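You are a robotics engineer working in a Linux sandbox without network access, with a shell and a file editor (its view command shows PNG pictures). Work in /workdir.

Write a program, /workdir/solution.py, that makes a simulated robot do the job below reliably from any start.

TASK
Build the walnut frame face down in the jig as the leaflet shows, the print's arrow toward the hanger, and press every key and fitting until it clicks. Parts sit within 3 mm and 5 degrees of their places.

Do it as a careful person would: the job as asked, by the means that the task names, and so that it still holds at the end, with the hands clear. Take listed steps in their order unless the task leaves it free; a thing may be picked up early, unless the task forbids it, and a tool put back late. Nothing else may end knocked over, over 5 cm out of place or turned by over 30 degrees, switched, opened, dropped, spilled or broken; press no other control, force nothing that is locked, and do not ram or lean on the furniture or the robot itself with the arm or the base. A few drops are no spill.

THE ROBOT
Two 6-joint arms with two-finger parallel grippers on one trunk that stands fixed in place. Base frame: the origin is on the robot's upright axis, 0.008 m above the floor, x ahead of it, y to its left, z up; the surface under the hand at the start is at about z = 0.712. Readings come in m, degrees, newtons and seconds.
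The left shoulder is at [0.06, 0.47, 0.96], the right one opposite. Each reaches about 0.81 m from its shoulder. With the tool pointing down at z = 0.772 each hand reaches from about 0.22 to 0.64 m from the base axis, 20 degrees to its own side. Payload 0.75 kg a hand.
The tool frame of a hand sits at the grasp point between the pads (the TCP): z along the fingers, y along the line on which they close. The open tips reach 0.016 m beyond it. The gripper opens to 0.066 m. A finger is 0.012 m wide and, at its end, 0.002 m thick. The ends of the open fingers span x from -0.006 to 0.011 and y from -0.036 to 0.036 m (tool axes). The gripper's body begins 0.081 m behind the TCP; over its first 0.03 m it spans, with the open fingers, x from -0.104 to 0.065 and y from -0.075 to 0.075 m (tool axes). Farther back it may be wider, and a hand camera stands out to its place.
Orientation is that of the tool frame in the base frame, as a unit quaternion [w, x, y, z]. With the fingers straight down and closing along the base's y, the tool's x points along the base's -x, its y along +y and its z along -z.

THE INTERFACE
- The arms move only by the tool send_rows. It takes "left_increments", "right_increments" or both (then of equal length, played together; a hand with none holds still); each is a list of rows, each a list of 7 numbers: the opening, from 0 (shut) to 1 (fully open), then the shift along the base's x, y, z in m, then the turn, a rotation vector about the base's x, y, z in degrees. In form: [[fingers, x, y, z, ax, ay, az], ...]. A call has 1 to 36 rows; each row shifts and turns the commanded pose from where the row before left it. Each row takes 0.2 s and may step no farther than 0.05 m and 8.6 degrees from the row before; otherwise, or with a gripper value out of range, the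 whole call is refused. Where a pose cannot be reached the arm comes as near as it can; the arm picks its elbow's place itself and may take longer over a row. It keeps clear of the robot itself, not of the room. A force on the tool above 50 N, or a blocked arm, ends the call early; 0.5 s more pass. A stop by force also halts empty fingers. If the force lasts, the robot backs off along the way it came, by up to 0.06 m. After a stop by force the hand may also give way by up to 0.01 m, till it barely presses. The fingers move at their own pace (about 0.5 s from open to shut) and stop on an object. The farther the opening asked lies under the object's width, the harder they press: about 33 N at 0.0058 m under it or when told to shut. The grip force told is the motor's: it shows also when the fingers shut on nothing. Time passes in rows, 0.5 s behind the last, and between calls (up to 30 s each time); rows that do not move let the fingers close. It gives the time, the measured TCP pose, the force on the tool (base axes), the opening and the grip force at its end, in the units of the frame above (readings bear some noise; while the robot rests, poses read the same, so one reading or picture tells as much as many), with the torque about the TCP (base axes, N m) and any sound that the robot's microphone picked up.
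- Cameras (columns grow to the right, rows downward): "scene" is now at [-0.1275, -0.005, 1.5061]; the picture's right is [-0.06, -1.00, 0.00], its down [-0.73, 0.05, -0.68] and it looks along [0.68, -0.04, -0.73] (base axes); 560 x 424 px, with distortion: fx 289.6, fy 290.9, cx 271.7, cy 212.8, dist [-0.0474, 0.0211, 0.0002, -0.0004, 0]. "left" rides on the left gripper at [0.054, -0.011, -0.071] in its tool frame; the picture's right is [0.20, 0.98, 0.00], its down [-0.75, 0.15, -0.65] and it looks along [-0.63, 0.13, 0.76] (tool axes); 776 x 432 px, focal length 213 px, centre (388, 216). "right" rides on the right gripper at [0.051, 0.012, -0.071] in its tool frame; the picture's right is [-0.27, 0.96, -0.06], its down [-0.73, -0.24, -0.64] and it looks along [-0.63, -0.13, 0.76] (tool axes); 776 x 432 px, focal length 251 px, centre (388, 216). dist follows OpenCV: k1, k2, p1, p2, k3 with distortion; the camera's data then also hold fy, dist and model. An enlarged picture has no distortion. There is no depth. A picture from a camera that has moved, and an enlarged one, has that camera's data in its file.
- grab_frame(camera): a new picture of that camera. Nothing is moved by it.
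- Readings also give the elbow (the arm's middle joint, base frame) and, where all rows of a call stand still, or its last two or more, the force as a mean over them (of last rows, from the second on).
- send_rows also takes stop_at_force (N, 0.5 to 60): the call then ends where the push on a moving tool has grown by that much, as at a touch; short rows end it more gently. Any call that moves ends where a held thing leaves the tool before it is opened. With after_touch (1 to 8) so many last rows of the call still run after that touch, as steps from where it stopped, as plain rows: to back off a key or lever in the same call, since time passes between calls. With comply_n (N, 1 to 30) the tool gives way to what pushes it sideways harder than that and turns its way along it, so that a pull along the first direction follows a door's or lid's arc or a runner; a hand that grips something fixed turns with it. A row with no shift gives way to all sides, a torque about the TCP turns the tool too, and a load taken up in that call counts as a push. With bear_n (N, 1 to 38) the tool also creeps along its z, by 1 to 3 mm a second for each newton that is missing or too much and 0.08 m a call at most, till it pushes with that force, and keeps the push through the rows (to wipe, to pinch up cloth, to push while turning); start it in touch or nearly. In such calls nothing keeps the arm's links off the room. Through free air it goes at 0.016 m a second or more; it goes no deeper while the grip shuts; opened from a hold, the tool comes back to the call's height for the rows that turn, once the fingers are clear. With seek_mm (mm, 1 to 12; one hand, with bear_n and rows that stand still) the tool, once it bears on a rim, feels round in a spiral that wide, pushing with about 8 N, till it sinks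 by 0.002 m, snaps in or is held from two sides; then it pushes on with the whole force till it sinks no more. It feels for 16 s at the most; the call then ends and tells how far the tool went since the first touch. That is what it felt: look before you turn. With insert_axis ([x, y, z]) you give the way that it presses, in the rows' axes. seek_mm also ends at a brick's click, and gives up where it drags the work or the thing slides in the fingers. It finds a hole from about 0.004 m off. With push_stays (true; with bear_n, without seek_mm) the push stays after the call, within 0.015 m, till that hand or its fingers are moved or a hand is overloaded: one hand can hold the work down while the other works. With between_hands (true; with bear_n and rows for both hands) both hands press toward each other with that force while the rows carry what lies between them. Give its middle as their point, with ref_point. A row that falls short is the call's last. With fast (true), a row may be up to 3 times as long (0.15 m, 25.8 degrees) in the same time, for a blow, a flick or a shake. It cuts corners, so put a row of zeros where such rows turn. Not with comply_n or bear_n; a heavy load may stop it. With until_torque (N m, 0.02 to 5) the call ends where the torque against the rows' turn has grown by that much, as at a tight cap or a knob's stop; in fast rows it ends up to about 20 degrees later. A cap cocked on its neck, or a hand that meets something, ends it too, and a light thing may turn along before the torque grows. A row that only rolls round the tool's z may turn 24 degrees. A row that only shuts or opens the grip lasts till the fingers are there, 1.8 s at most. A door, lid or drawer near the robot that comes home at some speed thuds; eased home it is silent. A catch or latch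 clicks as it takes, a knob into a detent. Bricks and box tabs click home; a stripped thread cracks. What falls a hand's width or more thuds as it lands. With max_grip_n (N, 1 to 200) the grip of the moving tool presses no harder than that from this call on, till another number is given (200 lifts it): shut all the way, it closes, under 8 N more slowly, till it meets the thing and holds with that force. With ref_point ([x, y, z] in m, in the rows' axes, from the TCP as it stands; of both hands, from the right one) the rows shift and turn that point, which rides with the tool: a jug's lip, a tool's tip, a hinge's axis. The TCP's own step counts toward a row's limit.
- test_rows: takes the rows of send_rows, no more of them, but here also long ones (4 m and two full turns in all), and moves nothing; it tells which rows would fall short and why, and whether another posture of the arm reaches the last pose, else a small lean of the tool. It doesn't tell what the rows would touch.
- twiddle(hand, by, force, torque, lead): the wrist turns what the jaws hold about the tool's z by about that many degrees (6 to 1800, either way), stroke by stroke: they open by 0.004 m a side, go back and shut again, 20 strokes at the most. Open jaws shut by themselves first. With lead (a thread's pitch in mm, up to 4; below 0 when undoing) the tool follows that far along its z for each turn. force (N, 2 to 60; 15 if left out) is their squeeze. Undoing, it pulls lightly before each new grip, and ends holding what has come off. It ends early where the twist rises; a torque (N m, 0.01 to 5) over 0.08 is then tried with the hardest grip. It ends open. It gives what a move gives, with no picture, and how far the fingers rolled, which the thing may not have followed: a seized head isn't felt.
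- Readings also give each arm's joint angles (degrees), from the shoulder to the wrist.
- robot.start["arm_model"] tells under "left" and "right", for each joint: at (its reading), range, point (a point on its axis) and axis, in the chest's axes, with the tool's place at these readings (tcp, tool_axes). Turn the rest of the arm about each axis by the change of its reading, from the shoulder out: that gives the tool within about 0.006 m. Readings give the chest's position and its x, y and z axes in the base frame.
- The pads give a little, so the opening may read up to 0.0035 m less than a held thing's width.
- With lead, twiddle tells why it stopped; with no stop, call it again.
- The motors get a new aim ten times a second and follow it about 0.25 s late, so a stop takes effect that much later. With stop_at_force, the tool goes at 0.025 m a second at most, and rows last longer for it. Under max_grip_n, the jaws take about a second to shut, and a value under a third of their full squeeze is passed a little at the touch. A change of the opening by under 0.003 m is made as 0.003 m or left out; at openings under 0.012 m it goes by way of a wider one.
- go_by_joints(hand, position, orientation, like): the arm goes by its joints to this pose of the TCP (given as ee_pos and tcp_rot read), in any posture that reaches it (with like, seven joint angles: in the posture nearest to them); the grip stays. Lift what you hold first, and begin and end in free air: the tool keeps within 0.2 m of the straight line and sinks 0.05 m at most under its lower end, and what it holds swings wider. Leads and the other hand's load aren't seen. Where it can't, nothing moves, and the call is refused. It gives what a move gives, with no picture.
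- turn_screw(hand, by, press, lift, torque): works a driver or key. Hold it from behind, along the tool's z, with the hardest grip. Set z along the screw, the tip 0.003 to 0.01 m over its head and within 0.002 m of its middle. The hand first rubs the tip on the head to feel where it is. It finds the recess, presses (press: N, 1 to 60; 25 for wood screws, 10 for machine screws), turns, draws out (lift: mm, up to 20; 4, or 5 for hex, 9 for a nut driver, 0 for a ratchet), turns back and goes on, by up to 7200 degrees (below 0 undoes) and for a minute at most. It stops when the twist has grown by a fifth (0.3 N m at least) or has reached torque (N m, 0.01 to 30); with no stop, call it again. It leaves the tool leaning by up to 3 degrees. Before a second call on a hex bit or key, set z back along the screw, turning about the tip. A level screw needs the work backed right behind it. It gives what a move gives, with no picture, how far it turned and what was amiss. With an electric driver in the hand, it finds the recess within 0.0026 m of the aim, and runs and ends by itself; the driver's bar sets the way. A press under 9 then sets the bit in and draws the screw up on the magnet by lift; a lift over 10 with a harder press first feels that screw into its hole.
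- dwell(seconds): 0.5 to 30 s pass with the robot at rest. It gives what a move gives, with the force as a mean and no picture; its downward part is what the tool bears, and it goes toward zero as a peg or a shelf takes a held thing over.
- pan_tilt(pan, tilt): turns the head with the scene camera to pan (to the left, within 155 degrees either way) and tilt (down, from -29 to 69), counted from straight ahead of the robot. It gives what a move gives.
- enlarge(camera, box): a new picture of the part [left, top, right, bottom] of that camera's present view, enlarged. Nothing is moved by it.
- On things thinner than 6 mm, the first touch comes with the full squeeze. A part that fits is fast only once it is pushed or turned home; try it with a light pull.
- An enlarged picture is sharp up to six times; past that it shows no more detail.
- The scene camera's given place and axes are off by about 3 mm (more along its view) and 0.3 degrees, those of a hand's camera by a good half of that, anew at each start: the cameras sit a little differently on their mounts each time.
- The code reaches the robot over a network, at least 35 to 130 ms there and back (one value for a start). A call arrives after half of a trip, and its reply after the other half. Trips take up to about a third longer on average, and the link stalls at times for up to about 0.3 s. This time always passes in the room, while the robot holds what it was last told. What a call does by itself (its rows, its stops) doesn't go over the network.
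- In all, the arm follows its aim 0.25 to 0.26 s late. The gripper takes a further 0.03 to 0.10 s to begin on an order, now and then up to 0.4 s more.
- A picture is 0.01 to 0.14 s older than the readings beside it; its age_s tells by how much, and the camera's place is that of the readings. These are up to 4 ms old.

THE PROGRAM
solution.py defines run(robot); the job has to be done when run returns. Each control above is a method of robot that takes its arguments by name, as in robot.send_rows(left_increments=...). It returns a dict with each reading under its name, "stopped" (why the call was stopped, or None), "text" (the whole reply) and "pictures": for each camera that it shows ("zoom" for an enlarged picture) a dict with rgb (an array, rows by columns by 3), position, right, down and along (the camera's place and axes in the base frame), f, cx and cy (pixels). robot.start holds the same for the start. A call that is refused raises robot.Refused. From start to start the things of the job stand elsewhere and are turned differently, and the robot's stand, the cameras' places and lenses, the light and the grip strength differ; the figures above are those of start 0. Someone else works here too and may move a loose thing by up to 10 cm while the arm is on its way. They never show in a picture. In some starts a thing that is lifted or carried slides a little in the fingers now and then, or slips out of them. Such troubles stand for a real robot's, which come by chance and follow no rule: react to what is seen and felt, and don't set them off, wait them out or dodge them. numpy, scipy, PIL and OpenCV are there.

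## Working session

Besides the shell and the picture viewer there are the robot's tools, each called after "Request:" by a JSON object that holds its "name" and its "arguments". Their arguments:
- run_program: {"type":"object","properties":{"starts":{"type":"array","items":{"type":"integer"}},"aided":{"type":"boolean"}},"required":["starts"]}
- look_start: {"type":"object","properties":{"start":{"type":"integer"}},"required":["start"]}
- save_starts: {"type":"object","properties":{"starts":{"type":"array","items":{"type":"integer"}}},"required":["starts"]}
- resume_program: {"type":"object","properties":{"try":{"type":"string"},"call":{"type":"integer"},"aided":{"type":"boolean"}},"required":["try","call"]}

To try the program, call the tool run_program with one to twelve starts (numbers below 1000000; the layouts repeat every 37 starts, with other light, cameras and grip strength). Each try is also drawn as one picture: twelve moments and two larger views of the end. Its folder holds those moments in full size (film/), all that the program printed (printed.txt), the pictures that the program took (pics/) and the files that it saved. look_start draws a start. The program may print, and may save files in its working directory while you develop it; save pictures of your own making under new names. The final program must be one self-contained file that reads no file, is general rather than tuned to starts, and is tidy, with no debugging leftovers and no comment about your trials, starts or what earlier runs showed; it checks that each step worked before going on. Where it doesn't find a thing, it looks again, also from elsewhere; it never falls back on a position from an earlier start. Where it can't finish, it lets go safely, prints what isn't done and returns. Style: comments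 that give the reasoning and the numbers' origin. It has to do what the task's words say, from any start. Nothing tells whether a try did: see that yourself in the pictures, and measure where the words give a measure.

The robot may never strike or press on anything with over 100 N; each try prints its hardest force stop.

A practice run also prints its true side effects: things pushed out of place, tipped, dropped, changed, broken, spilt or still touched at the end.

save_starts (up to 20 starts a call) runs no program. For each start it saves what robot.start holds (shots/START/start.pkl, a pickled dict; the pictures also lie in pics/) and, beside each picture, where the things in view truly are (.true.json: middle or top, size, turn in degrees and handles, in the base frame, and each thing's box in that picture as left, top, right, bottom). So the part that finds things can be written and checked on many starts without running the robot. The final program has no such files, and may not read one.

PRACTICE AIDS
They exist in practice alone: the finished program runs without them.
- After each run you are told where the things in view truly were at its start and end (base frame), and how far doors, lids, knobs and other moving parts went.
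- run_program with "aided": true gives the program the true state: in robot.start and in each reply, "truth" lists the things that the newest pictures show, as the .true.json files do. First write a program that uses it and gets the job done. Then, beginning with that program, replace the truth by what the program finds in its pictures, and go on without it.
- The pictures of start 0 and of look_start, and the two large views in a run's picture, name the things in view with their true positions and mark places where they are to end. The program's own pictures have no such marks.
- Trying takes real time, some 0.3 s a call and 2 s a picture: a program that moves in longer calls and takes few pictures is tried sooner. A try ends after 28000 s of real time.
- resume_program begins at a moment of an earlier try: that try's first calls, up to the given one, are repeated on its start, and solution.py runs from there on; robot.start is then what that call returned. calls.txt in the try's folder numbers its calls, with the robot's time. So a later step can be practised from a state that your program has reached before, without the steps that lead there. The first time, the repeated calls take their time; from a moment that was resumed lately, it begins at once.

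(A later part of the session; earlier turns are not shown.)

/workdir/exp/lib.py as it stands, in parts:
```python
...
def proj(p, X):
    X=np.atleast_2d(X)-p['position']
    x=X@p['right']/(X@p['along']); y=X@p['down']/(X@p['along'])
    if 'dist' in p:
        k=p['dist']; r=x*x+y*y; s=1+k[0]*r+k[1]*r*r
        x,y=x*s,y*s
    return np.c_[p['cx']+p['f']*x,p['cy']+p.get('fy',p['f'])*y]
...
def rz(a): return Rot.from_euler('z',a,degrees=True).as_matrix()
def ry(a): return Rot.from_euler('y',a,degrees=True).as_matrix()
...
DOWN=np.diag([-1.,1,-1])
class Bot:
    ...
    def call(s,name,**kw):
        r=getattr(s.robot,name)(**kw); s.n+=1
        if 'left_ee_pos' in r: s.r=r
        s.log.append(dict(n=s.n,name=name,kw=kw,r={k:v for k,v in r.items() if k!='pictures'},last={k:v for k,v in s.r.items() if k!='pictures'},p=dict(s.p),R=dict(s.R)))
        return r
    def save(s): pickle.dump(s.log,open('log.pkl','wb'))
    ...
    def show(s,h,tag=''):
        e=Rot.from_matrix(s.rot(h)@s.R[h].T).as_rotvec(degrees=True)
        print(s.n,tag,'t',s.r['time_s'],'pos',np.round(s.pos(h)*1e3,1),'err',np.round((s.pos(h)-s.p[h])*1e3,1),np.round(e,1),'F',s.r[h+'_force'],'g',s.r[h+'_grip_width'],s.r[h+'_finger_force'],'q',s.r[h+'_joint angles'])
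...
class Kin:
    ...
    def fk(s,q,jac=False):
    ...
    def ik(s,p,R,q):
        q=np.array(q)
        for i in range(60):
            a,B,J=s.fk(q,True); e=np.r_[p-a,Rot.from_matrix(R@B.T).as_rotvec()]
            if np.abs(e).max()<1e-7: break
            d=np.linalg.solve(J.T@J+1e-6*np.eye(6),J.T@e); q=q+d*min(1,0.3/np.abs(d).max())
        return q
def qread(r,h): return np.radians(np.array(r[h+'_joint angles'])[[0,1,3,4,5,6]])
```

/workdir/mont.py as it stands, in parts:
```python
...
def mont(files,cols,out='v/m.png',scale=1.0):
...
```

Request:
{"name": "run_program", "arguments": {"starts": [0,1,2,3,4,5,6,7,8,9,10,11], "aided": true}}

```text
start 0: the program ran to its end; ended at 7 s after 11 calls; force stops 0; side effects: none; picture: runs/004_start0/film.png
truly, at the start (base frame, m): long moulding middle [0.472, 0.16, 0.728], turned 2.0 degrees; short moulding middle [0.569, 0.224, 0.728], turned -165.0 degrees; long moulding middle [0.466, 0.415, 0.728], turned 16.0 degrees; short moulding middle [0.572, 0.328, 0.728], turned -9.0 degrees; acrylic pane middle [0.489, -0.319, 0.787], turned -88.0 degrees; window mount middle [0.531, -0.318, 0.788], turned -88.0 degrees; red pickup print middle [0.573, -0.316, 0.788], turned -88.0 degrees; studded backing board middle [0.612, -0.315, 0.788], turned -88.0 degrees; dovetail key middle [0.312, -0.147, 0.719], turned 150.0 degrees; retaining button middle [0.438, 0.278, 0.718], turned 17.0 degrees; dovetail key middle [0.386, -0.384, 0.719], turned 7.0 degrees; retaining button middle [0.324, 0.009, 0.718], turned 7.0 degrees; dovetail key middle [0.396, -0.436, 0.719], turned -156.0 degrees; dovetail key middle [0.455, -0.428, 0.719], turned 60.0 degrees; retaining button middle [0.306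, 0.068, 0.718], turned 114.0 degrees; sawtooth hanger middle [0.333, -0.232, 0.717], turned 124.0 degrees
truly, at the end (base frame, m): long moulding middle [0.472, 0.16, 0.728], turned 2.0 degrees; short moulding middle [0.569, 0.224, 0.728], turned -165.0 degrees; long moulding middle [0.466, 0.415, 0.728], turned 16.0 degrees; short moulding middle [0.572, 0.328, 0.728], turned -9.0 degrees; acrylic pane middle [0.489, -0.319, 0.787], turned -88.0 degrees; window mount middle [0.531, -0.318, 0.788], turned -88.0 degrees; red pickup print middle [0.573, -0.316, 0.788], turned -88.0 degrees; studded backing board middle [0.612, -0.315, 0.788], turned -88.0 degrees; dovetail key middle [0.312, -0.147, 0.719], turned 150.0 degrees; retaining button middle [0.438, 0.278, 0.718], turned 17.0 degrees; dovetail key middle [0.386, -0.384, 0.719], turned 7.0 degrees; retaining button middle [0.324, 0.009, 0.718], turned 7.0 degrees; dovetail key middle [0.396, -0.436, 0.719], turned -156.0 degrees; dovetail key middle [0.455, -0.428, 0.719], turned 60.0 degrees; retaining button middle [0.306, 0.068, 0.718], turned 114.0 degrees; sawtooth hanger middle [0.333, -0.232, 0.717], turned 124.0 degrees

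start 1: the program ran to its end; ended at 5 s after 11 calls; force stops 0; side effects: none; picture: runs/004_start1/film.png
truly, at the start (base frame, m): long moulding middle [0.472, 0.298, 0.738], turned -177.0 degrees; short moulding middle [0.422, 0.165, 0.738], turned -177.0 degrees; long moulding middle [0.456, 0.228, 0.738], turned 2.0 degrees; short moulding middle [0.418, 0.375, 0.738], turned 175.0 degrees; acrylic pane middle [0.527, -0.335, 0.793], turned -86.0 degrees; window mount middle [0.566, -0.332, 0.793], turned -86.0 degrees; red pickup print middle [0.605, -0.329, 0.793], turned -86.0 degrees; studded backing board middle [0.641, -0.326, 0.793], turned -86.0 degrees; dovetail key middle [0.325, -0.132, 0.729], turned -165.0 degrees; retaining button middle [0.496, -0.356, 0.728], turned 33.0 degrees; dovetail key middle [0.339, -0.373, 0.729], turned -15.0 degrees; retaining button middle [0.301, -0.222, 0.728], turned 140.0 degrees; dovetail key middle [0.331, 0.088, 0.729], turned -74.0 degrees; retaining button middle [0.335, -0.01, 0.728], turned 87.0 degrees; retaining button middle [0.569, -0.206, 0.728], turned 74.0 degrees; sawtooth hanger middle [0.371, -0.047, 0.728], turned 148.0 degrees
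truly, at the end (base frame, m): long moulding middle [0.472, 0.298, 0.738], turned -177.0 degrees; short moulding middle [0.422, 0.165, 0.738], turned -177.0 degrees; long moulding middle [0.456, 0.228, 0.738], turned 2.0 degrees; short moulding middle [0.418, 0.375, 0.738], turned 175.0 degrees; acrylic pane middle [0.527, -0.335, 0.793], turned -86.0 degrees; window mount middle [0.566, -0.332, 0.793], turned -86.0 degrees; red pickup print middle [0.605, -0.329, 0.793], turned -86.0 degrees; studded backing board middle [0.641, -0.326, 0.793], turned -86.0 degrees; dovetail key middle [0.325, -0.132, 0.729], turned -165.0 degrees; retaining button middle [0.496, -0.356, 0.728], turned 33.0 degrees; dovetail key middle [0.339, -0.373, 0.729], turned -15.0 degrees; retaining button middle [0.301, -0.222, 0.728], turned 140.0 degrees; dovetail key middle [0.331, 0.088, 0.729], turned -74.0 degrees; retaining button middle [0.335, -0.01, 0.728], turned 87.0 degrees; retaining button middle [0.569, -0.206, 0.728], turned 74.0 degrees; sawtooth hanger middle [0.371, -0.047, 0.728], turned 148.0 degrees

start 2: the program ran to its end; ended at 6 s after 11 calls; force stops 0; side effects: none; picture: runs/004_start2/film.png
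truly, at the start (base frame, m): long moulding middle [0.445, 0.288, 0.745], turned 7.0 degrees; short moulding middle [0.454, 0.341, 0.745], turned -177.0 degrees; long moulding middle [0.318, 0.415, 0.745], turned -177.0 degrees; short moulding middle [0.39, 0.506, 0.745], turned 16.0 degrees; acrylic pane middle [0.502, -0.206, 0.798], turned -83.0 degrees; window mount middle [0.54, -0.201, 0.798], turned -83.0 degrees; red pickup print middle [0.577, -0.196, 0.798], turned -83.0 degrees; studded backing board middle [0.612, -0.192, 0.798], turned -83.0 degrees; dovetail key middle [0.288, 0.071, 0.736], turned -168.0 degrees; retaining button middle [0.307, 0.31, 0.735], turned 68.0 degrees; dovetail key middle [0.275, -0.087, 0.736], turned -160.0 degrees; retaining button middle [0.589, -0.059, 0.735], turned -36.0 degrees; dovetail key middle [0.423, -0.341, 0.736], turned -101.0 degrees; retaining button middle [0.343, -0.019, 0.735], turned -7.0 degrees; dovetail key middle [0.281, 0.166, 0.736], turned -105.0 degrees; retaining button middle [0.386, -0.24, 0.735], turned 112.0 degrees
truly, at the end (base frame, m): long moulding middle [0.445, 0.288, 0.745], turned 7.0 degrees; short moulding middle [0.454, 0.341, 0.745], turned -177.0 degrees; long moulding middle [0.318, 0.415, 0.745], turned -177.0 degrees; short moulding middle [0.39, 0.506, 0.745], turned 16.0 degrees; acrylic pane middle [0.502, -0.206, 0.798], turned -83.0 degrees; window mount middle [0.54, -0.201, 0.798], turned -83.0 degrees; red pickup print middle [0.577, -0.196, 0.798], turned -83.0 degrees; studded backing board middle [0.612, -0.192, 0.798], turned -83.0 degrees; dovetail key middle [0.288, 0.071, 0.736], turned -168.0 degrees; retaining button middle [0.307, 0.31, 0.735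], turned 68.0 degrees; dovetail key middle [0.275, -0.087, 0.736], turned -160.0 degrees; retaining button middle [0.589, -0.059, 0.735], turned -36.0 degrees; dovetail key middle [0.423, -0.341, 0.736], turned -101.0 degrees; retaining button middle [0.343, -0.019, 0.735], turned -7.0 degrees; dovetail key middle [0.281, 0.166, 0.736], turned -105.0 degrees; retaining button middle [0.386, -0.24, 0.735], turned 112.0 degrees

start 3: the program ran to its end; ended at 5 s after 11 calls; force stops 0; side effects: none; picture: runs/004_start3/film.png
truly, at the start (base frame, m): long moulding middle [0.52, 0.273, 0.733], turned -176.0 degrees; short moulding middle [0.519, 0.132, 0.733], turned -166.0 degrees; long moulding middle [0.438, 0.362, 0.733], turned -2.0 degrees; short moulding middle [0.426, 0.205, 0.733], turned 167.0 degrees; acrylic pane middle [0.444, -0.356, 0.789], turned -95.0 degrees; window mount middle [0.484, -0.359, 0.789], turned -95.0 degrees; red pickup print middle [0.524, -0.363, 0.789], turned -95.0 degrees; studded backing board middle [0.561, -0.367, 0.789], turned -95.0 degrees; dovetail key middle [0.331, -0.032, 0.724], turned -120.0 degrees; retaining button middle [0.366, -0.227, 0.723], turned -159.0 degrees; dovetail key middle [0.327, -0.352, 0.724], turned -51.0 degrees; retaining button middle [0.332, 0.306, 0.723], turned 120.0 degrees; dovetail key middle [0.284, -0.234, 0.724], turned 28.0 degrees; retaining button middle [0.247, -0.428, 0.723], turned 59.0 degrees; dovetail key middle [0.293, -0.04, 0.724], turned -124.0 degrees; sawtooth hanger middle [0.322, 0.152, 0.722], turned -8.0 degrees
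truly, at the end (base frame, m): long moulding middle [0.52, 0.273, 0.733], turned -176.0 degrees; short moulding middle [0.519, 0.132, 0.733], turned -166.0 degrees; long moulding middle [0.438, 0.362, 0.733], turned -2.0 degrees; short moulding middle [0.426, 0.205, 0.733], turned 167.0 degrees; acrylic pane middle [0.444, -0.356, 0.789], turned -95.0 degrees; window mount middle [0.484, -0.359, 0.789], turned -95.0 degrees; red pickup print middle [0.524, -0.363, 0.789], turned -95.0 degrees; studded backing board middle [0.561, -0.367, 0.789], turned -95.0 degrees; retaining button middle [0.366, -0.227, 0.723], turned -159.0 degrees; dovetail key middle [0.327, -0.352, 0.724], turned -51.0 degrees; retaining button middle [0.332, 0.306, 0.723], turned 120.0 degrees; dovetail key middle [0.284, -0.234, 0.724], turned 28.0 degrees; retaining button middle [0.247, -0.428, 0.723], turned 59.0 degrees; sawtooth hanger middle [0.322, 0.152, 0.722], turned -8.0 degrees; wall buffer middle [0.261, -0.379, 0.724], turned -166.0 degrees; wall buffer middle [0.298, -0.457, 0.724], turned -49.0 degrees

start 4: the program ran to its end; ended at 6 s after 11 calls; force stops 0; side effects: none; picture: runs/004_start4/film.png
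truly, at the start (base frame, m): long moulding middle [0.522, 0.123, 0.738], turned -4.0 degrees; short moulding middle [0.476, 0.297, 0.738], turned -25.0 degrees; long moulding middle [0.399, 0.412, 0.738], turned 19.0 degrees; short moulding middle [0.531, 0.212, 0.738], turned -175.0 degrees; acrylic pane middle [0.507, -0.36, 0.793], turned -89.0 degrees; window mount middle [0.546, -0.36, 0.793], turned -89.0 degrees; red pickup print middle [0.586, -0.359, 0.793], turned -89.0 degrees; studded backing board middle [0.622, -0.359, 0.793], turned -89.0 degrees; dovetail key middle [0.463, -0.424, 0.729], turned -153.0 degrees; retaining button middle [0.337, -0.339, 0.728], turned -161.0 degrees; dovetail key middle [0.397, -0.406, 0.729], turned 91.0 degrees; retaining button middle [0.357, -0.168, 0.728], turned 75.0 degrees; dovetail key middle [0.335, 0.183, 0.729], turned -98.0 degrees; retaining button middle [0.321, 0.078, 0.728], turned 146.0 degrees; dovetail key middle [0.398, -0.222, 0.729], turned 160.0 degrees; retaining button middle [0.394, -0.475, 0.728], turned 114.0 degrees
truly, at the end (base frame, m): long moulding middle [0.522, 0.123, 0.738], turned -4.0 degrees; short moulding middle [0.476, 0.297, 0.738], turned -25.0 degrees; long moulding middle [0.399, 0.412, 0.738], turned 19.0 degrees; short moulding middle [0.531, 0.212, 0.738], turned -175.0 degrees; acrylic pane middle [0.507, -0.36, 0.793], turned -89.0 degrees; window mount middle [0.546, -0.36, 0.793], turned -89.0 degrees; red pickup print middle [0.586, -0.359, 0.793], turned -89.0 degrees; studded backing board middle [0.622, -0.359, 0.793], turned -89.0 degrees; dovetail key middle [0.463, -0.424, 0.729], turned -153.0 degrees; retaining button middle [0.337, -0.339, 0.728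], turned -161.0 degrees; dovetail key middle [0.397, -0.406, 0.729], turned 91.0 degrees; retaining button middle [0.357, -0.168, 0.728], turned 75.0 degrees; dovetail key middle [0.335, 0.183, 0.729], turned -98.0 degrees; retaining button middle [0.321, 0.078, 0.728], turned 146.0 degrees; dovetail key middle [0.398, -0.222, 0.729], turned 160.0 degrees; retaining button middle [0.394, -0.475, 0.728], turned 114.0 degrees

start 5: the program ran to its end; ended at 6 s after 11 calls; force stops 0; side effects: none; picture: runs/004_start5/film.png
truly, at the start (base frame, m): long moulding middle [0.42, 0.232, 0.737], turned -3.0 degrees; short moulding middle [0.527, 0.476, 0.737], turned -85.0 degrees; long moulding middle [0.427, 0.331, 0.737], turned 1.0 degrees; short moulding middle [0.37, 0.403, 0.737], turned 177.0 degrees; acrylic pane middle [0.497, -0.239, 0.79], turned -89.0 degrees; window mount middle [0.534, -0.238, 0.79], turned -89.0 degrees; red pickup print middle [0.572, -0.237, 0.79], turned -89.0 degrees; studded backing board middle [0.606, -0.237, 0.79], turned -89.0 degrees; dovetail key middle [0.325, 0.191, 0.729], turned 83.0 degrees; retaining button middle [0.337, -0.058, 0.728], turned -148.0 degrees; dovetail key middle [0.323, 0.109, 0.729], turned -125.0 degrees; retaining button middle [0.376, -0.093, 0.728], turned -158.0 degrees; dovetail key middle [0.319, -0.181, 0.729], turned 64.0 degrees; retaining button middle [0.303, 0.001, 0.728], turned 64.0 degrees; dovetail key middle [0.396, -0.38, 0.729], turned 75.0 degrees; sawtooth hanger middle [0.303, 0.066, 0.727], turned -87.0 degrees
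truly, at the end (base frame, m): long moulding middle [0.42, 0.232, 0.737], turned -3.0 degrees; short moulding middle [0.527, 0.476, 0.737], turned -85.0 degrees; long moulding middle [0.427, 0.331, 0.737], turned 1.0 degrees; short moulding middle [0.37, 0.403, 0.737], turned 177.0 degrees; acrylic pane middle [0.497, -0.239, 0.79], turned -89.0 degrees; window mount middle [0.534, -0.238, 0.79], turned -89.0 degrees; red pickup print middle [0.572, -0.237, 0.79], turned -89.0 degrees; studded backing board middle [0.606, -0.237, 0.79], turned -89.0 degrees; dovetail key middle [0.325, 0.191, 0.729], turned 83.0 degrees; retaining button middle [0.337, -0.058, 0.728], turned -148.0 degrees; dovetail key middle [0.323, 0.109, 0.729], turned -125.0 degrees; retaining button middle [0.376, -0.093, 0.728], turned -158.0 degrees; dovetail key middle [0.319, -0.181, 0.729], turned 64.0 degrees; retaining button middle [0.303, 0.001, 0.728], turned 64.0 degrees; dovetail key middle [0.396, -0.38, 0.729], turned 75.0 degrees; sawtooth hanger middle [0.303, 0.066, 0.727], turned -87.0 degrees

start 6: the program ran to its end; ended at 6 s after 11 calls; force stops 0; side effects: none; picture: runs/004_start6/film.png
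truly, at the start (base frame, m): long moulding middle [0.531, 0.219, 0.746], turned 1.0 degrees; short moulding middle [0.5, 0.273, 0.746], turned 6.0 degrees; long moulding middle [0.518, 0.326, 0.746], turned 3.0 degrees; short moulding middle [0.557, 0.4, 0.746], turned 5.0 degrees; acrylic pane middle [0.563, -0.292, 0.805], turned -85.0 degrees; window mount middle [0.605, -0.288, 0.805], turned -85.0 degrees; red pickup print middle [0.647, -0.284, 0.805], turned -85.0 degrees; studded backing board middle [0.686, -0.281, 0.805], turned -85.0 degrees; dovetail key middle [0.387, -0.031, 0.737], turned -24.0 degrees; retaining button middle [0.551, 0.459, 0.735], turned 14.0 degrees; dovetail key middle [0.351, 0.037, 0.737], turned -1.0 degrees; retaining button middle [0.358, 0.191, 0.735], turned 79.0 degrees; dovetail key middle [0.509, -0.37, 0.737], turned -177.0 degrees; retaining button middle [0.503, -0.182, 0.735], turned -66.0 degrees; dovetail key middle [0.457, -0.404, 0.737], turned 53.0 degrees; retaining button middle [0.405, -0.226, 0.735], turned 67.0 degrees
truly, at the end (base frame, m): long moulding middle [0.531, 0.219, 0.746], turned 1.0 degrees; short moulding middle [0.5, 0.273, 0.746], turned 6.0 degrees; long moulding middle [0.518, 0.326, 0.746], turned 3.0 degrees; short moulding middle [0.557, 0.4, 0.746], turned 5.0 degrees; acrylic pane middle [0.563, -0.292, 0.805], turned -85.0 degrees; window mount middle [0.605, -0.288, 0.805], turned -85.0 degrees; red pickup print middle [0.647, -0.284, 0.805], turned -85.0 degrees; studded backing board middle [0.686, -0.281, 0.805], turned -85.0 degrees; dovetail key middle [0.387, -0.031, 0.737], turned -24.0 degrees; retaining button middle [0.551, 0.459, 0.735], turned 14.0 degrees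; dovetail key middle [0.351, 0.037, 0.737], turned -1.0 degrees; retaining button middle [0.358, 0.191, 0.735], turned 79.0 degrees; dovetail key middle [0.509, -0.37, 0.737], turned -177.0 degrees; retaining button middle [0.503, -0.182, 0.735], turned -66.0 degrees; dovetail key middle [0.457, -0.404, 0.737], turned 53.0 degrees; retaining button middle [0.405, -0.226, 0.735], turned 67.0 degrees

start 7: the program ran to its end; ended at 6 s after 11 calls; force stops 0; side effects: none; picture: runs/004_start7/film.png
truly, at the start (base frame, m): long moulding middle [0.521, 0.158, 0.733], turned 2.0 degrees; short moulding middle [0.478, 0.28, 0.733], turned -2.0 degrees; long moulding middle [0.463, 0.379, 0.733], turned 42.0 degrees; short moulding middle [0.453, 0.21, 0.733], turned 179.0 degrees; acrylic pane middle [0.487, -0.363, 0.79], turned -88.0 degrees; window mount middle [0.527, -0.361, 0.79], turned -88.0 degrees; red pickup print middle [0.568, -0.359, 0.79], turned -88.0 degrees; studded backing board middle [0.605, -0.358, 0.79], turned -88.0 degrees; dovetail key middle [0.325, 0.119, 0.724], turned 118.0 degrees; retaining button middle [0.284, -0.194, 0.723], turned 100.0 degrees; dovetail key middle [0.492, -0.232, 0.724], turned -150.0 degrees; retaining button middle [0.288, 0.363, 0.723], turned -9.0 degrees; dovetail key middle [0.26, 0.002, 0.724], turned 148.0 degrees; retaining button middle [0.42, -0.466, 0.723], turned -75.0 degrees; dovetail key middle [0.356, -0.304, 0.724], turned 105.0 degrees; retaining button middle [0.386, -0.398, 0.723], turned -109.0 degrees
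truly, at the end (base frame, m): long moulding middle [0.521, 0.158, 0.733], turned 2.0 degrees; short moulding middle [0.478, 0.28, 0.733], turned -2.0 degrees; long moulding middle [0.463, 0.379, 0.733], turned 42.0 degrees; short moulding middle [0.453, 0.21, 0.733], turned 179.0 degrees; acrylic pane middle [0.487, -0.363, 0.79], turned -88.0 degrees; window mount middle [0.527, -0.361, 0.79], turned -88.0 degrees; red pickup print middle [0.568, -0.359, 0.79], turned -88.0 degrees; studded backing board middle [0.605, -0.358, 0.79], turned -88.0 degrees; dovetail key middle [0.325, 0.119, 0.724], turned 118.0 degrees; retaining button middle [0.284, -0.194, 0.723], turned 100.0 degrees; dovetail key middle [0.492, -0.232, 0.724], turned -150.0 degrees; retaining button middle [0.288, 0.363, 0.723], turned -9.0 degrees; dovetail key middle [0.26, 0.002, 0.724], turned 148.0 degrees; retaining button middle [0.42, -0.466, 0.723], turned -75.0 degrees; dovetail key middle [0.356, -0.304, 0.724], turned 105.0 degrees; retaining button middle [0.386, -0.398, 0.723], turned -109.0 degrees

start 8: the program ran to its end; ended at 6 s after 11 calls; force stops 0; side effects: none; picture: runs/004_start8/film.png
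truly, at the start (base frame, m): long moulding middle [0.459, 0.394, 0.739], turned -17.0 degrees; short moulding middle [0.45, 0.135, 0.739], turned -5.0 degrees; long moulding middle [0.55, 0.312, 0.739], turned -2.0 degrees; short moulding middle [0.495, 0.214, 0.739], turned -10.0 degrees; acrylic pane middle [0.546, -0.359, 0.799], turned -84.0 degrees; window mount middle [0.589, -0.355, 0.799], turned -84.0 degrees; red pickup print middle [0.632, -0.35, 0.799], turned -84.0 degrees; studded backing board middle [0.671, -0.346, 0.799], turned -84.0 degrees; dovetail key middle [0.357, -0.119, 0.729], turned 97.0 degrees; retaining button middle [0.419, -0.445, 0.728], turned 140.0 degrees; dovetail key middle [0.359, -0.413, 0.729], turned 49.0 degrees; retaining button middle [0.366, 0.234, 0.728], turned 84.0 degrees; dovetail key middle [0.28, 0.338, 0.729], turned 65.0 degrees; retaining button middle [0.463, -0.299, 0.728], turned 119.0 degrees; dovetail key middle [0.489, -0.428, 0.729], turned 46.0 degrees; retaining button middle [0.39, -0.252, 0.728], turned 159.0 degrees
truly, at the end (base frame, m): long moulding middle [0.459, 0.394, 0.739], turned -17.0 degrees; short moulding middle [0.45, 0.135, 0.739], turned -5.0 degrees; long moulding middle [0.55, 0.312, 0.739], turned -2.0 degrees; short moulding middle [0.495, 0.214, 0.739], turned -10.0 degrees; acrylic pane middle [0.546, -0.359, 0.799], turned -84.0 degrees; window mount middle [0.589, -0.355, 0.799], turned -84.0 degrees; red pickup print middle [0.632, -0.35, 0.799], turned -84.0 degrees; studded backing board middle [0.671, -0.346, 0.799], turned -84.0 degrees; dovetail key middle [0.357, -0.119, 0.729], turned 97.0 degrees; retaining button middle [0.419, -0.445, 0.728], turned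 140.0 degrees; dovetail key middle [0.359, -0.413, 0.729], turned 49.0 degrees; retaining button middle [0.366, 0.234, 0.728], turned 84.0 degrees; dovetail key middle [0.28, 0.338, 0.729], turned 65.0 degrees; retaining button middle [0.463, -0.299, 0.728], turned 119.0 degrees; dovetail key middle [0.489, -0.428, 0.729], turned 46.0 degrees; retaining button middle [0.39, -0.252, 0.728], turned 159.0 degrees

start 9: the program ran to its end; ended at 6 s after 11 calls; force stops 0; side effects: none; picture: runs/004_start9/film.png
truly, at the start (base frame, m): long moulding middle [0.494, 0.093, 0.729], turned 166.0 degrees; short moulding middle [0.402, 0.264, 0.729], turned -5.0 degrees; long moulding middle [0.505, 0.183, 0.729], turned -14.0 degrees; short moulding middle [0.535, 0.369, 0.729], turned 28.0 degrees; acrylic pane middle [0.567, -0.383, 0.781], turned -83.0 degrees; window mount middle [0.604, -0.378, 0.781], turned -83.0 degrees; red pickup print middle [0.642, -0.374, 0.781], turned -83.0 degrees; studded backing board middle [0.676, -0.369, 0.781], turned -83.0 degrees; dovetail key middle [0.346, -0.126, 0.72], turned -41.0 degrees; retaining button middle [0.476, -0.242, 0.719], turned -77.0 degrees; dovetail key middle [0.323, 0.044, 0.72], turned 150.0 degrees; retaining button middle [0.31, 0.096, 0.719], turned -120.0 degrees; dovetail key middle [0.588, -0.247, 0.72], turned 48.0 degrees; retaining button middle [0.516, -0.489, 0.719], turned 1.0 degrees; dovetail key middle [0.442, -0.473, 0.72], turned -111.0 degrees; retaining button middle [0.509, -0.297, 0.719], turned -103.0 degrees
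truly, at the end (base frame, m): long moulding middle [0.494, 0.093, 0.729], turned 166.0 degrees; short moulding middle [0.402, 0.264, 0.729], turned -5.0 degrees; long moulding middle [0.505, 0.183, 0.729], turned -14.0 degrees; short moulding middle [0.535, 0.369, 0.729], turned 28.0 degrees; acrylic pane middle [0.567, -0.383, 0.781], turned -83.0 degrees; window mount middle [0.604, -0.378, 0.781], turned -83.0 degrees; red pickup print middle [0.642, -0.374, 0.781], turned -83.0 degrees; studded backing board middle [0.676, -0.369, 0.781], turned -83.0 degrees; dovetail key middle [0.346, -0.126, 0.72], turned -41.0 degrees; retaining button middle [0.476, -0.242, 0.719], turned -77.0 degrees; dovetail key middle [0.323, 0.044, 0.72], turned 150.0 degrees; retaining button middle [0.31, 0.096, 0.719], turned -120.0 degrees; retaining button middle [0.516, -0.489, 0.719], turned 1.0 degrees; dovetail key middle [0.442, -0.473, 0.72], turned -111.0 degrees; retaining button middle [0.509, -0.297, 0.719], turned -103.0 degrees; sawtooth hanger middle [0.299, 0.365, 0.719], turned 176.0 degrees

start 10: the program ran to its end; ended at 6 s after 11 calls; force stops 0; side effects: none; picture: runs/004_start10/film.png
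truly, at the start (base frame, m): long moulding middle [0.647, 0.283, 0.737], turned -172.0 degrees; short moulding middle [0.412, 0.389, 0.737], turned -4.0 degrees; long moulding middle [0.461, 0.249, 0.737], turned -3.0 degrees; short moulding middle [0.365, 0.171, 0.737], turned 149.0 degrees; acrylic pane middle [0.45, -0.355, 0.789], turned -91.0 degrees; window mount middle [0.487, -0.356, 0.789], turned -91.0 degrees; red pickup print middle [0.525, -0.357, 0.789], turned -91.0 degrees; studded backing board middle [0.559, -0.358, 0.789], turned -91.0 degrees; retaining button middle [0.366, -0.417, 0.727], turned 97.0 degrees; dovetail key middle [0.285, 0.044, 0.728], turned -6.0 degrees; retaining button middle [0.38, -0.359, 0.727], turned -59.0 degrees; dovetail key middle [0.572, 0.171, 0.728], turned 86.0 degrees; retaining button middle [0.301, -0.372, 0.727], turned 45.0 degrees; dovetail key middle [0.308, -0.49, 0.728], turned -19.0 degrees; retaining button middle [0.373, -0.231, 0.727], turned -151.0 degrees; sawtooth hanger middle [0.248, 0.311, 0.727], turned 28.0 degrees
truly, at the end (base frame, m): long moulding middle [0.647, 0.283, 0.737], turned -172.0 degrees; short moulding middle [0.412, 0.389, 0.737], turned -4.0 degrees; long moulding middle [0.461, 0.249, 0.737], turned -3.0 degrees; short moulding middle [0.365, 0.171, 0.737], turned 149.0 degrees; acrylic pane middle [0.45, -0.355, 0.789], turned -91.0 degrees; window mount middle [0.487, -0.356, 0.789], turned -91.0 degrees; red pickup print middle [0.525, -0.357, 0.789], turned -91.0 degrees; studded backing board middle [0.559, -0.358, 0.789], turned -91.0 degrees; dovetail key middle [0.277, -0.234, 0.728], turned -113.0 degrees; retaining button middle [0.366, -0.417, 0.727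], turned 97.0 degrees; dovetail key middle [0.285, 0.044, 0.728], turned -6.0 degrees; retaining button middle [0.38, -0.359, 0.727], turned -59.0 degrees; dovetail key middle [0.572, 0.171, 0.728], turned 86.0 degrees; retaining button middle [0.301, -0.372, 0.727], turned 45.0 degrees; dovetail key middle [0.308, -0.49, 0.728], turned -19.0 degrees; retaining button middle [0.373, -0.231, 0.727], turned -151.0 degrees

start 11: the program ran to its end; ended at 6 s after 11 calls; force stops 0; side effects: none; picture: runs/004_start11/film.png
truly, at the start (base frame, m): long moulding middle [0.667, 0.384, 0.732], turned -150.0 degrees; short moulding middle [0.467, 0.372, 0.732], turned 12.0 degrees; long moulding middle [0.459, 0.292, 0.732], turned 14.0 degrees; short moulding middle [0.479, 0.215, 0.732], turned -3.0 degrees; acrylic pane middle [0.455, -0.268, 0.784], turned -91.0 degrees; window mount middle [0.493, -0.269, 0.784], turned -91.0 degrees; red pickup print middle [0.531, -0.27, 0.784], turned -91.0 degrees; studded backing board middle [0.565, -0.27, 0.784], turned -91.0 degrees; dovetail key middle [0.389, -0.165, 0.723], turned 103.0 degrees; retaining button middle [0.33, -0.074, 0.722], turned 95.0 degrees; dovetail key middle [0.277, 0.011, 0.723], turned -30.0 degrees; retaining button middle [0.542, -0.135, 0.722], turned -19.0 degrees; dovetail key middle [0.305, -0.163, 0.723], turned -44.0 degrees; retaining button middle [0.316, 0.173, 0.722], turned 58.0 degrees; dovetail key middle [0.419, -0.128, 0.723], turned -138.0 degrees; retaining button middle [0.323, -0.116, 0.722], turned -103.0 degrees
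truly, at the end (base frame, m): long moulding middle [0.667, 0.384, 0.732], turned -150.0 degrees; short moulding middle [0.467, 0.372, 0.732], turned 12.0 degrees; long moulding middle [0.459, 0.292, 0.732], turned 14.0 degrees; short moulding middle [0.479, 0.215, 0.732], turned -3.0 degrees; acrylic pane middle [0.455, -0.268, 0.784], turned -91.0 degrees; window mount middle [0.493, -0.269, 0.784], turned -91.0 degrees; red pickup print middle [0.531, -0.27, 0.784], turned -91.0 degrees; studded backing board middle [0.565, -0.27, 0.784], turned -91.0 degrees; dovetail key middle [0.389, -0.165, 0.723], turned 103.0 degrees; retaining button middle [0.33, -0.074, 0.722], turned 95.0 degrees; dovetail key middle [0.277, 0.011, 0.723], turned -30.0 degrees; retaining button middle [0.542, -0.135, 0.722], turned -19.0 degrees; dovetail key middle [0.305, -0.163, 0.723], turned -44.0 degrees; retaining button middle [0.316, 0.173, 0.722], turned 58.0 degrees; dovetail key middle [0.419, -0.128, 0.723], turned -138.0 degrees; retaining button middle [0.323, -0.116, 0.722], turned -103.0 degrees
```

```bash
cd /workdir; ls runs; df -h . | tail -1
```

```text
002_start0
003_start0
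004_start0
004_start1
004_start10
004_start11
004_start2
004_start3
004_start4
004_start5
004_start6
004_start7
004_start8
004_start9
/dev/vda        252G  1.5G   80G   2% /
```

```bash
cd /workdir; cat > exp/data.py <<'EOF'
import json,glob,pickle,cv2,numpy as np,os
def loadpic(f):
    j=json.load(open(f[:-4]+'.json'))
    for k in ('position','right','down','along','dist'):
        if k in j: j[k]=np.array(j[k],float)
    j['rgb']=cv2.imread(f)[...,::-1].copy(); j['file']=f
    return j
def pics(d,kind): return [loadpic(f) for f in sorted(glob.glob(f'{d}/pics/*_{kind}.png'),key=lambda f:int(os.path.basename(f).split('_')[0]))]
EOF
python3 -c "
import sys; sys.path.insert(0,'exp')
from lib import *; from data import *; from mont import mont
ims=[]
for s in range(12):
    d=f'runs/004_start{s}'; st=pickle.load(open(d+'/start.pkl','rb')); z=st['truth'][0]['foot_top_z'][0]
    xs=np.arange(0.86,0.16,-0.0015); ys=np.arange(0.63,-0.6,-0.0015)
    X,Y=np.meshgrid(xs,ys,indexing='ij'); P=np.c_[X.ravel(),Y.ravel(),np.full(X.size,z+0.012)]
    M=np.zeros(X.shape+(3,),np.uint8)
    for p in pics(d,'scene')[-1:]+pics(d,'zoom'):
        uv=proj(p,P).reshape(X.shape+(2,)).astype(np.float32)
        cv2.remap(p['rgb'],uv[...,0],uv[...,1],cv2.INTER_LINEAR,dst=M,borderMode=cv2.BORDER_TRANSPARENT)
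    M=cv2.convertScaleAbs(M[...,::-1],alpha=1.3)
    for y in (0.47,-0.47): cv2.circle(M,(int((0.63-y)/0.0015),int((0.86-0.06)/0.0015)),int(0.59/0.0015),(0,255,255),1)
    cv2.putText(M,str(s),(5,25),0,0.8,(0,0,255),2); ims.append(M)
mont(ims[:6],2,'v/a.png'); mont(ims[6:],2,'v/m.png')
"
```

```text
(no output)
```

View /workdir/v/a.png

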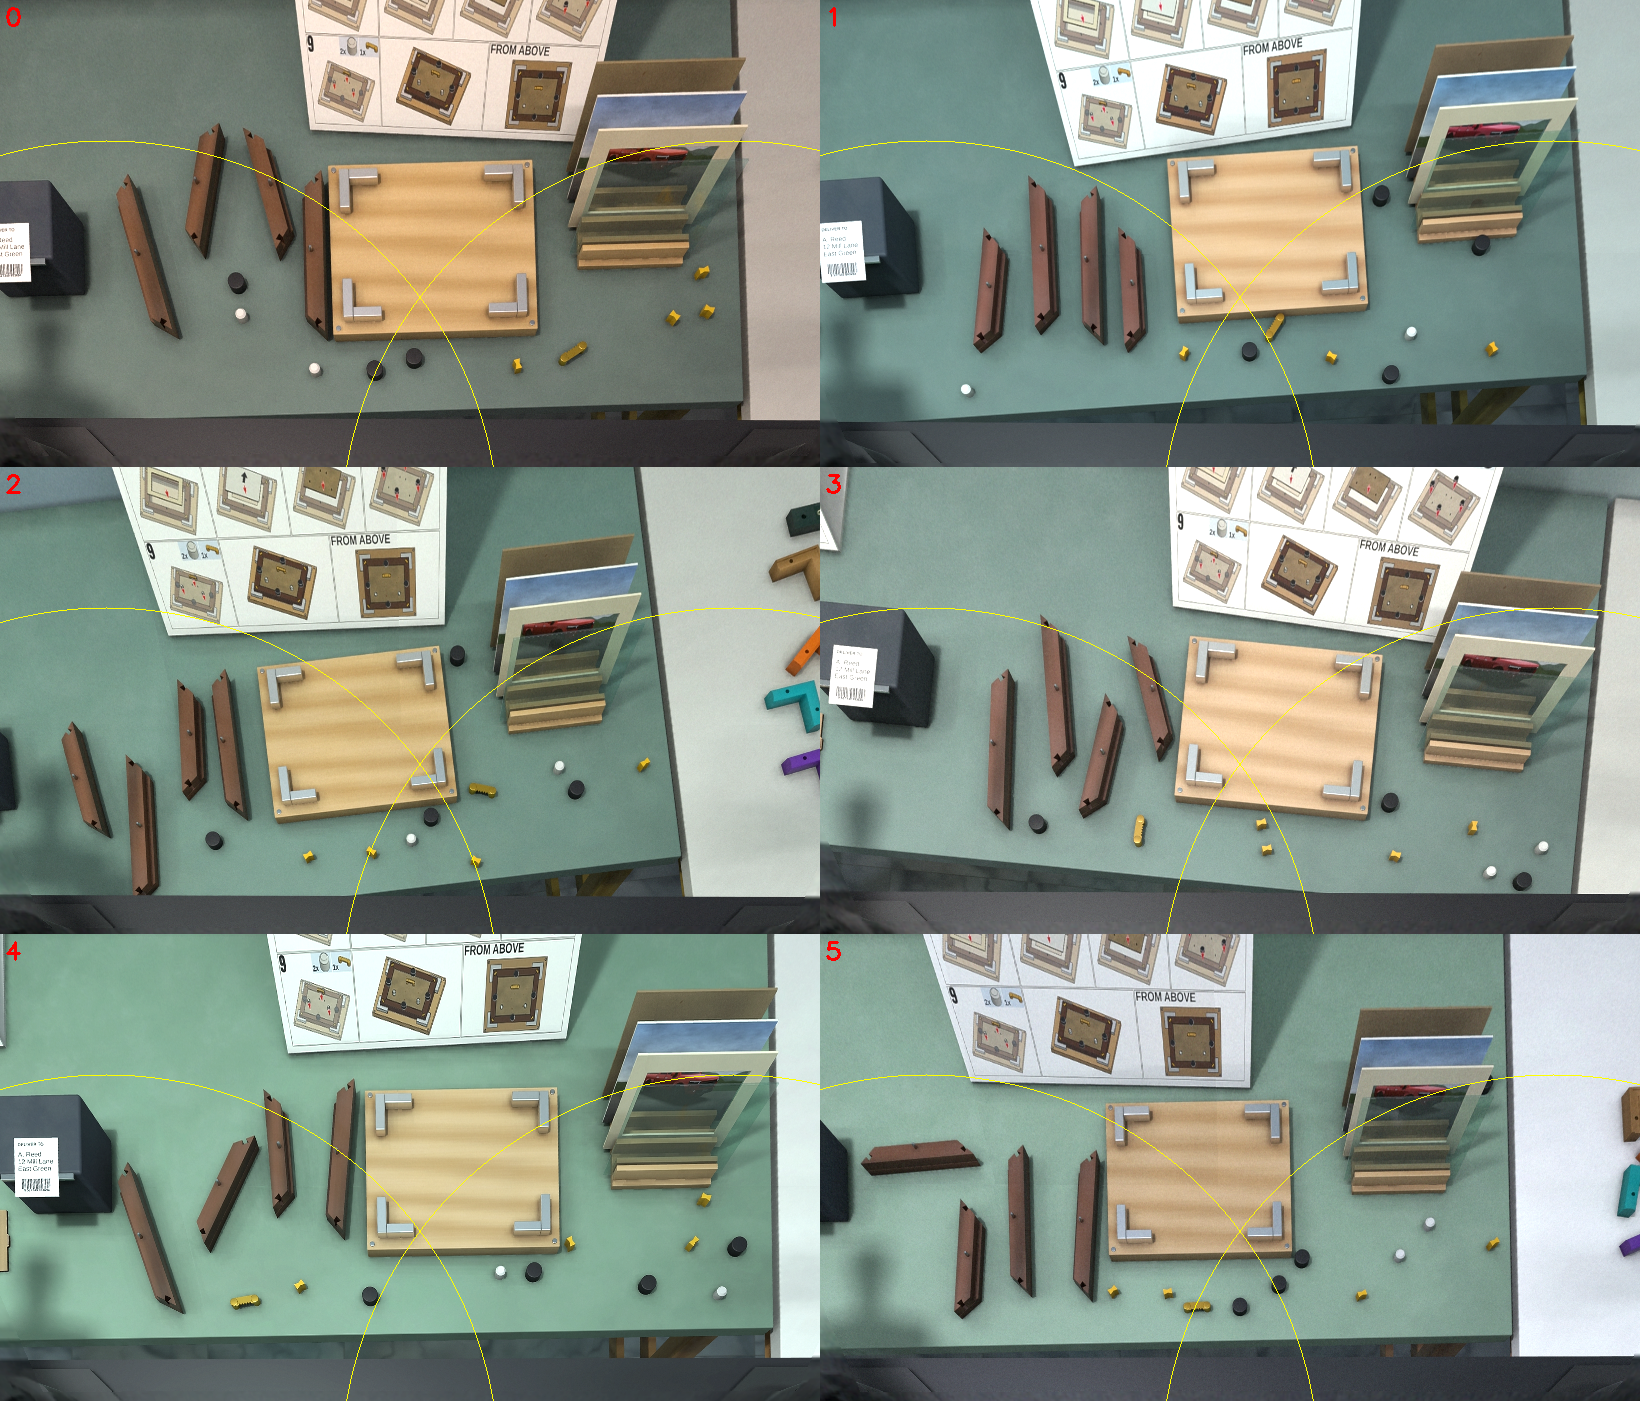

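View /workdir/v/m.png

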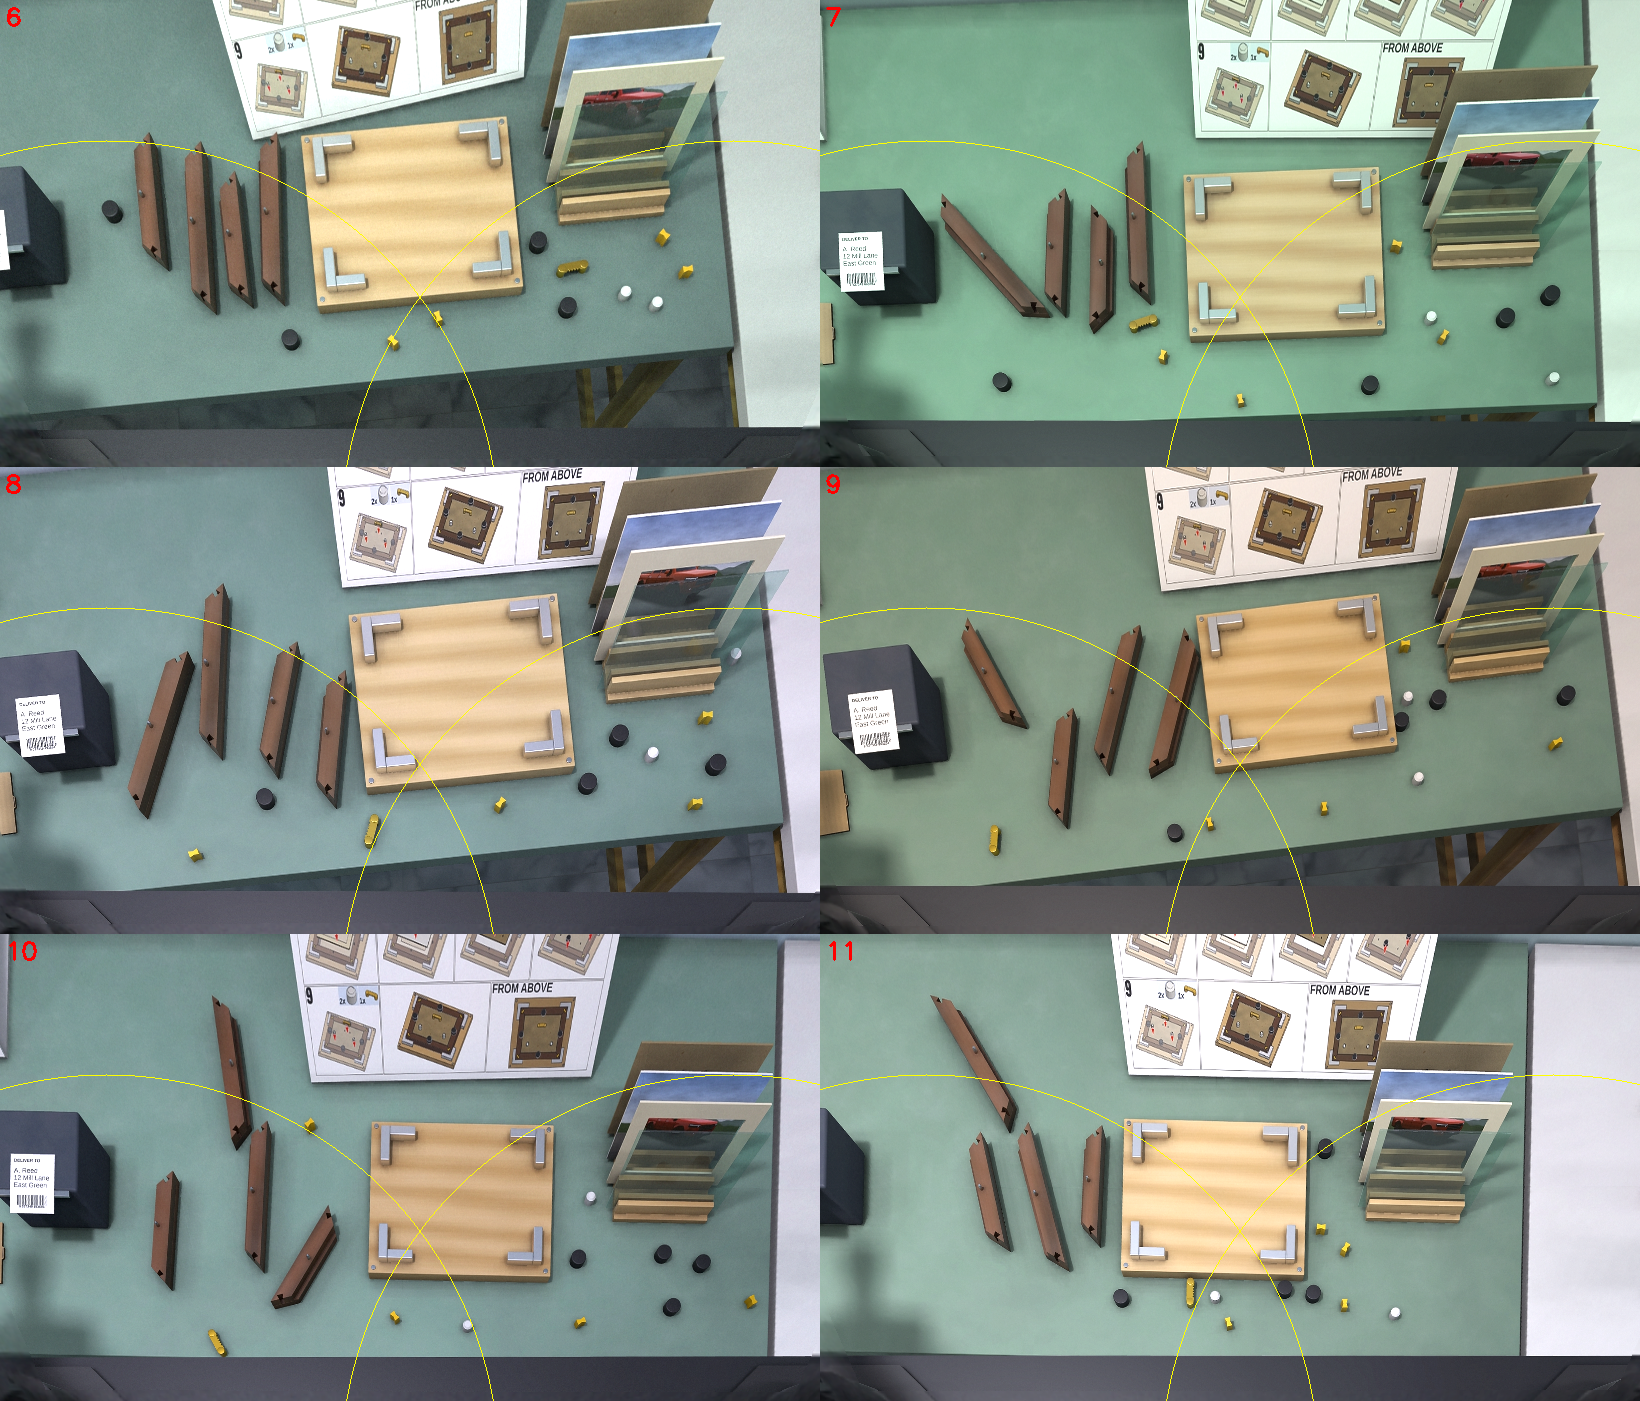

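```bash
cd /workdir
cat > exp/e3.py <<'EOF'
def R2q(R):
    q=Rot.from_matrix(R).as_quat(); return [float(q[3]),float(q[0]),float(q[1]),float(q[2])]
def run(robot):
    b=Bot(robot); s=robot.start
    pickle.dump({k:v for k,v in s.items() if k!='pictures'},open('start.pkl','wb'))
    K={h:Kin(s,h) for h in b.p}; Q={}
    for h,p,R in (('left',[0.52,0.1,0.83],rz(-40)@ry(-25)@DOWN),('right',[0.36,-0.2,0.83],rz(20)@DOWN)):
        r=b.call('go_by_joints',hand=h,position=p,orientation=R2q(R)); b.p[h]=np.array(p); b.R[h]=R; b.show(h)
        Q[h]=K[h].ik(b.p[h],R,qread(r,h))
    print(r['text'])
    def step(dq):
        kw={}
        for h in Q:
            Q[h]=Q[h]+dq; p,R=K[h].fk(Q[h])
            kw[h+'_increments']=[[1.0,*map(float,p-b.p[h]),*map(float,Rot.from_matrix(R@b.R[h].T).as_rotvec(degrees=True))]]
            b.p[h]=p; b.R[h]=R
        b.call('send_rows',**kw); b.log[-1]['Q']=dict(Q)
    for j,d in enumerate((0.08,0.3,0.3,0.15,0.2,0.2)):
        for sg,n in ((1,10),(-1,20),(1,20),(-1,10)):
            for i in range(n): step(np.eye(6)[j]*np.radians(d)*sg)
    b.save()
EOF
cat exp/lib.py exp/e3.py > solution.py
```

```text
(no output)
```

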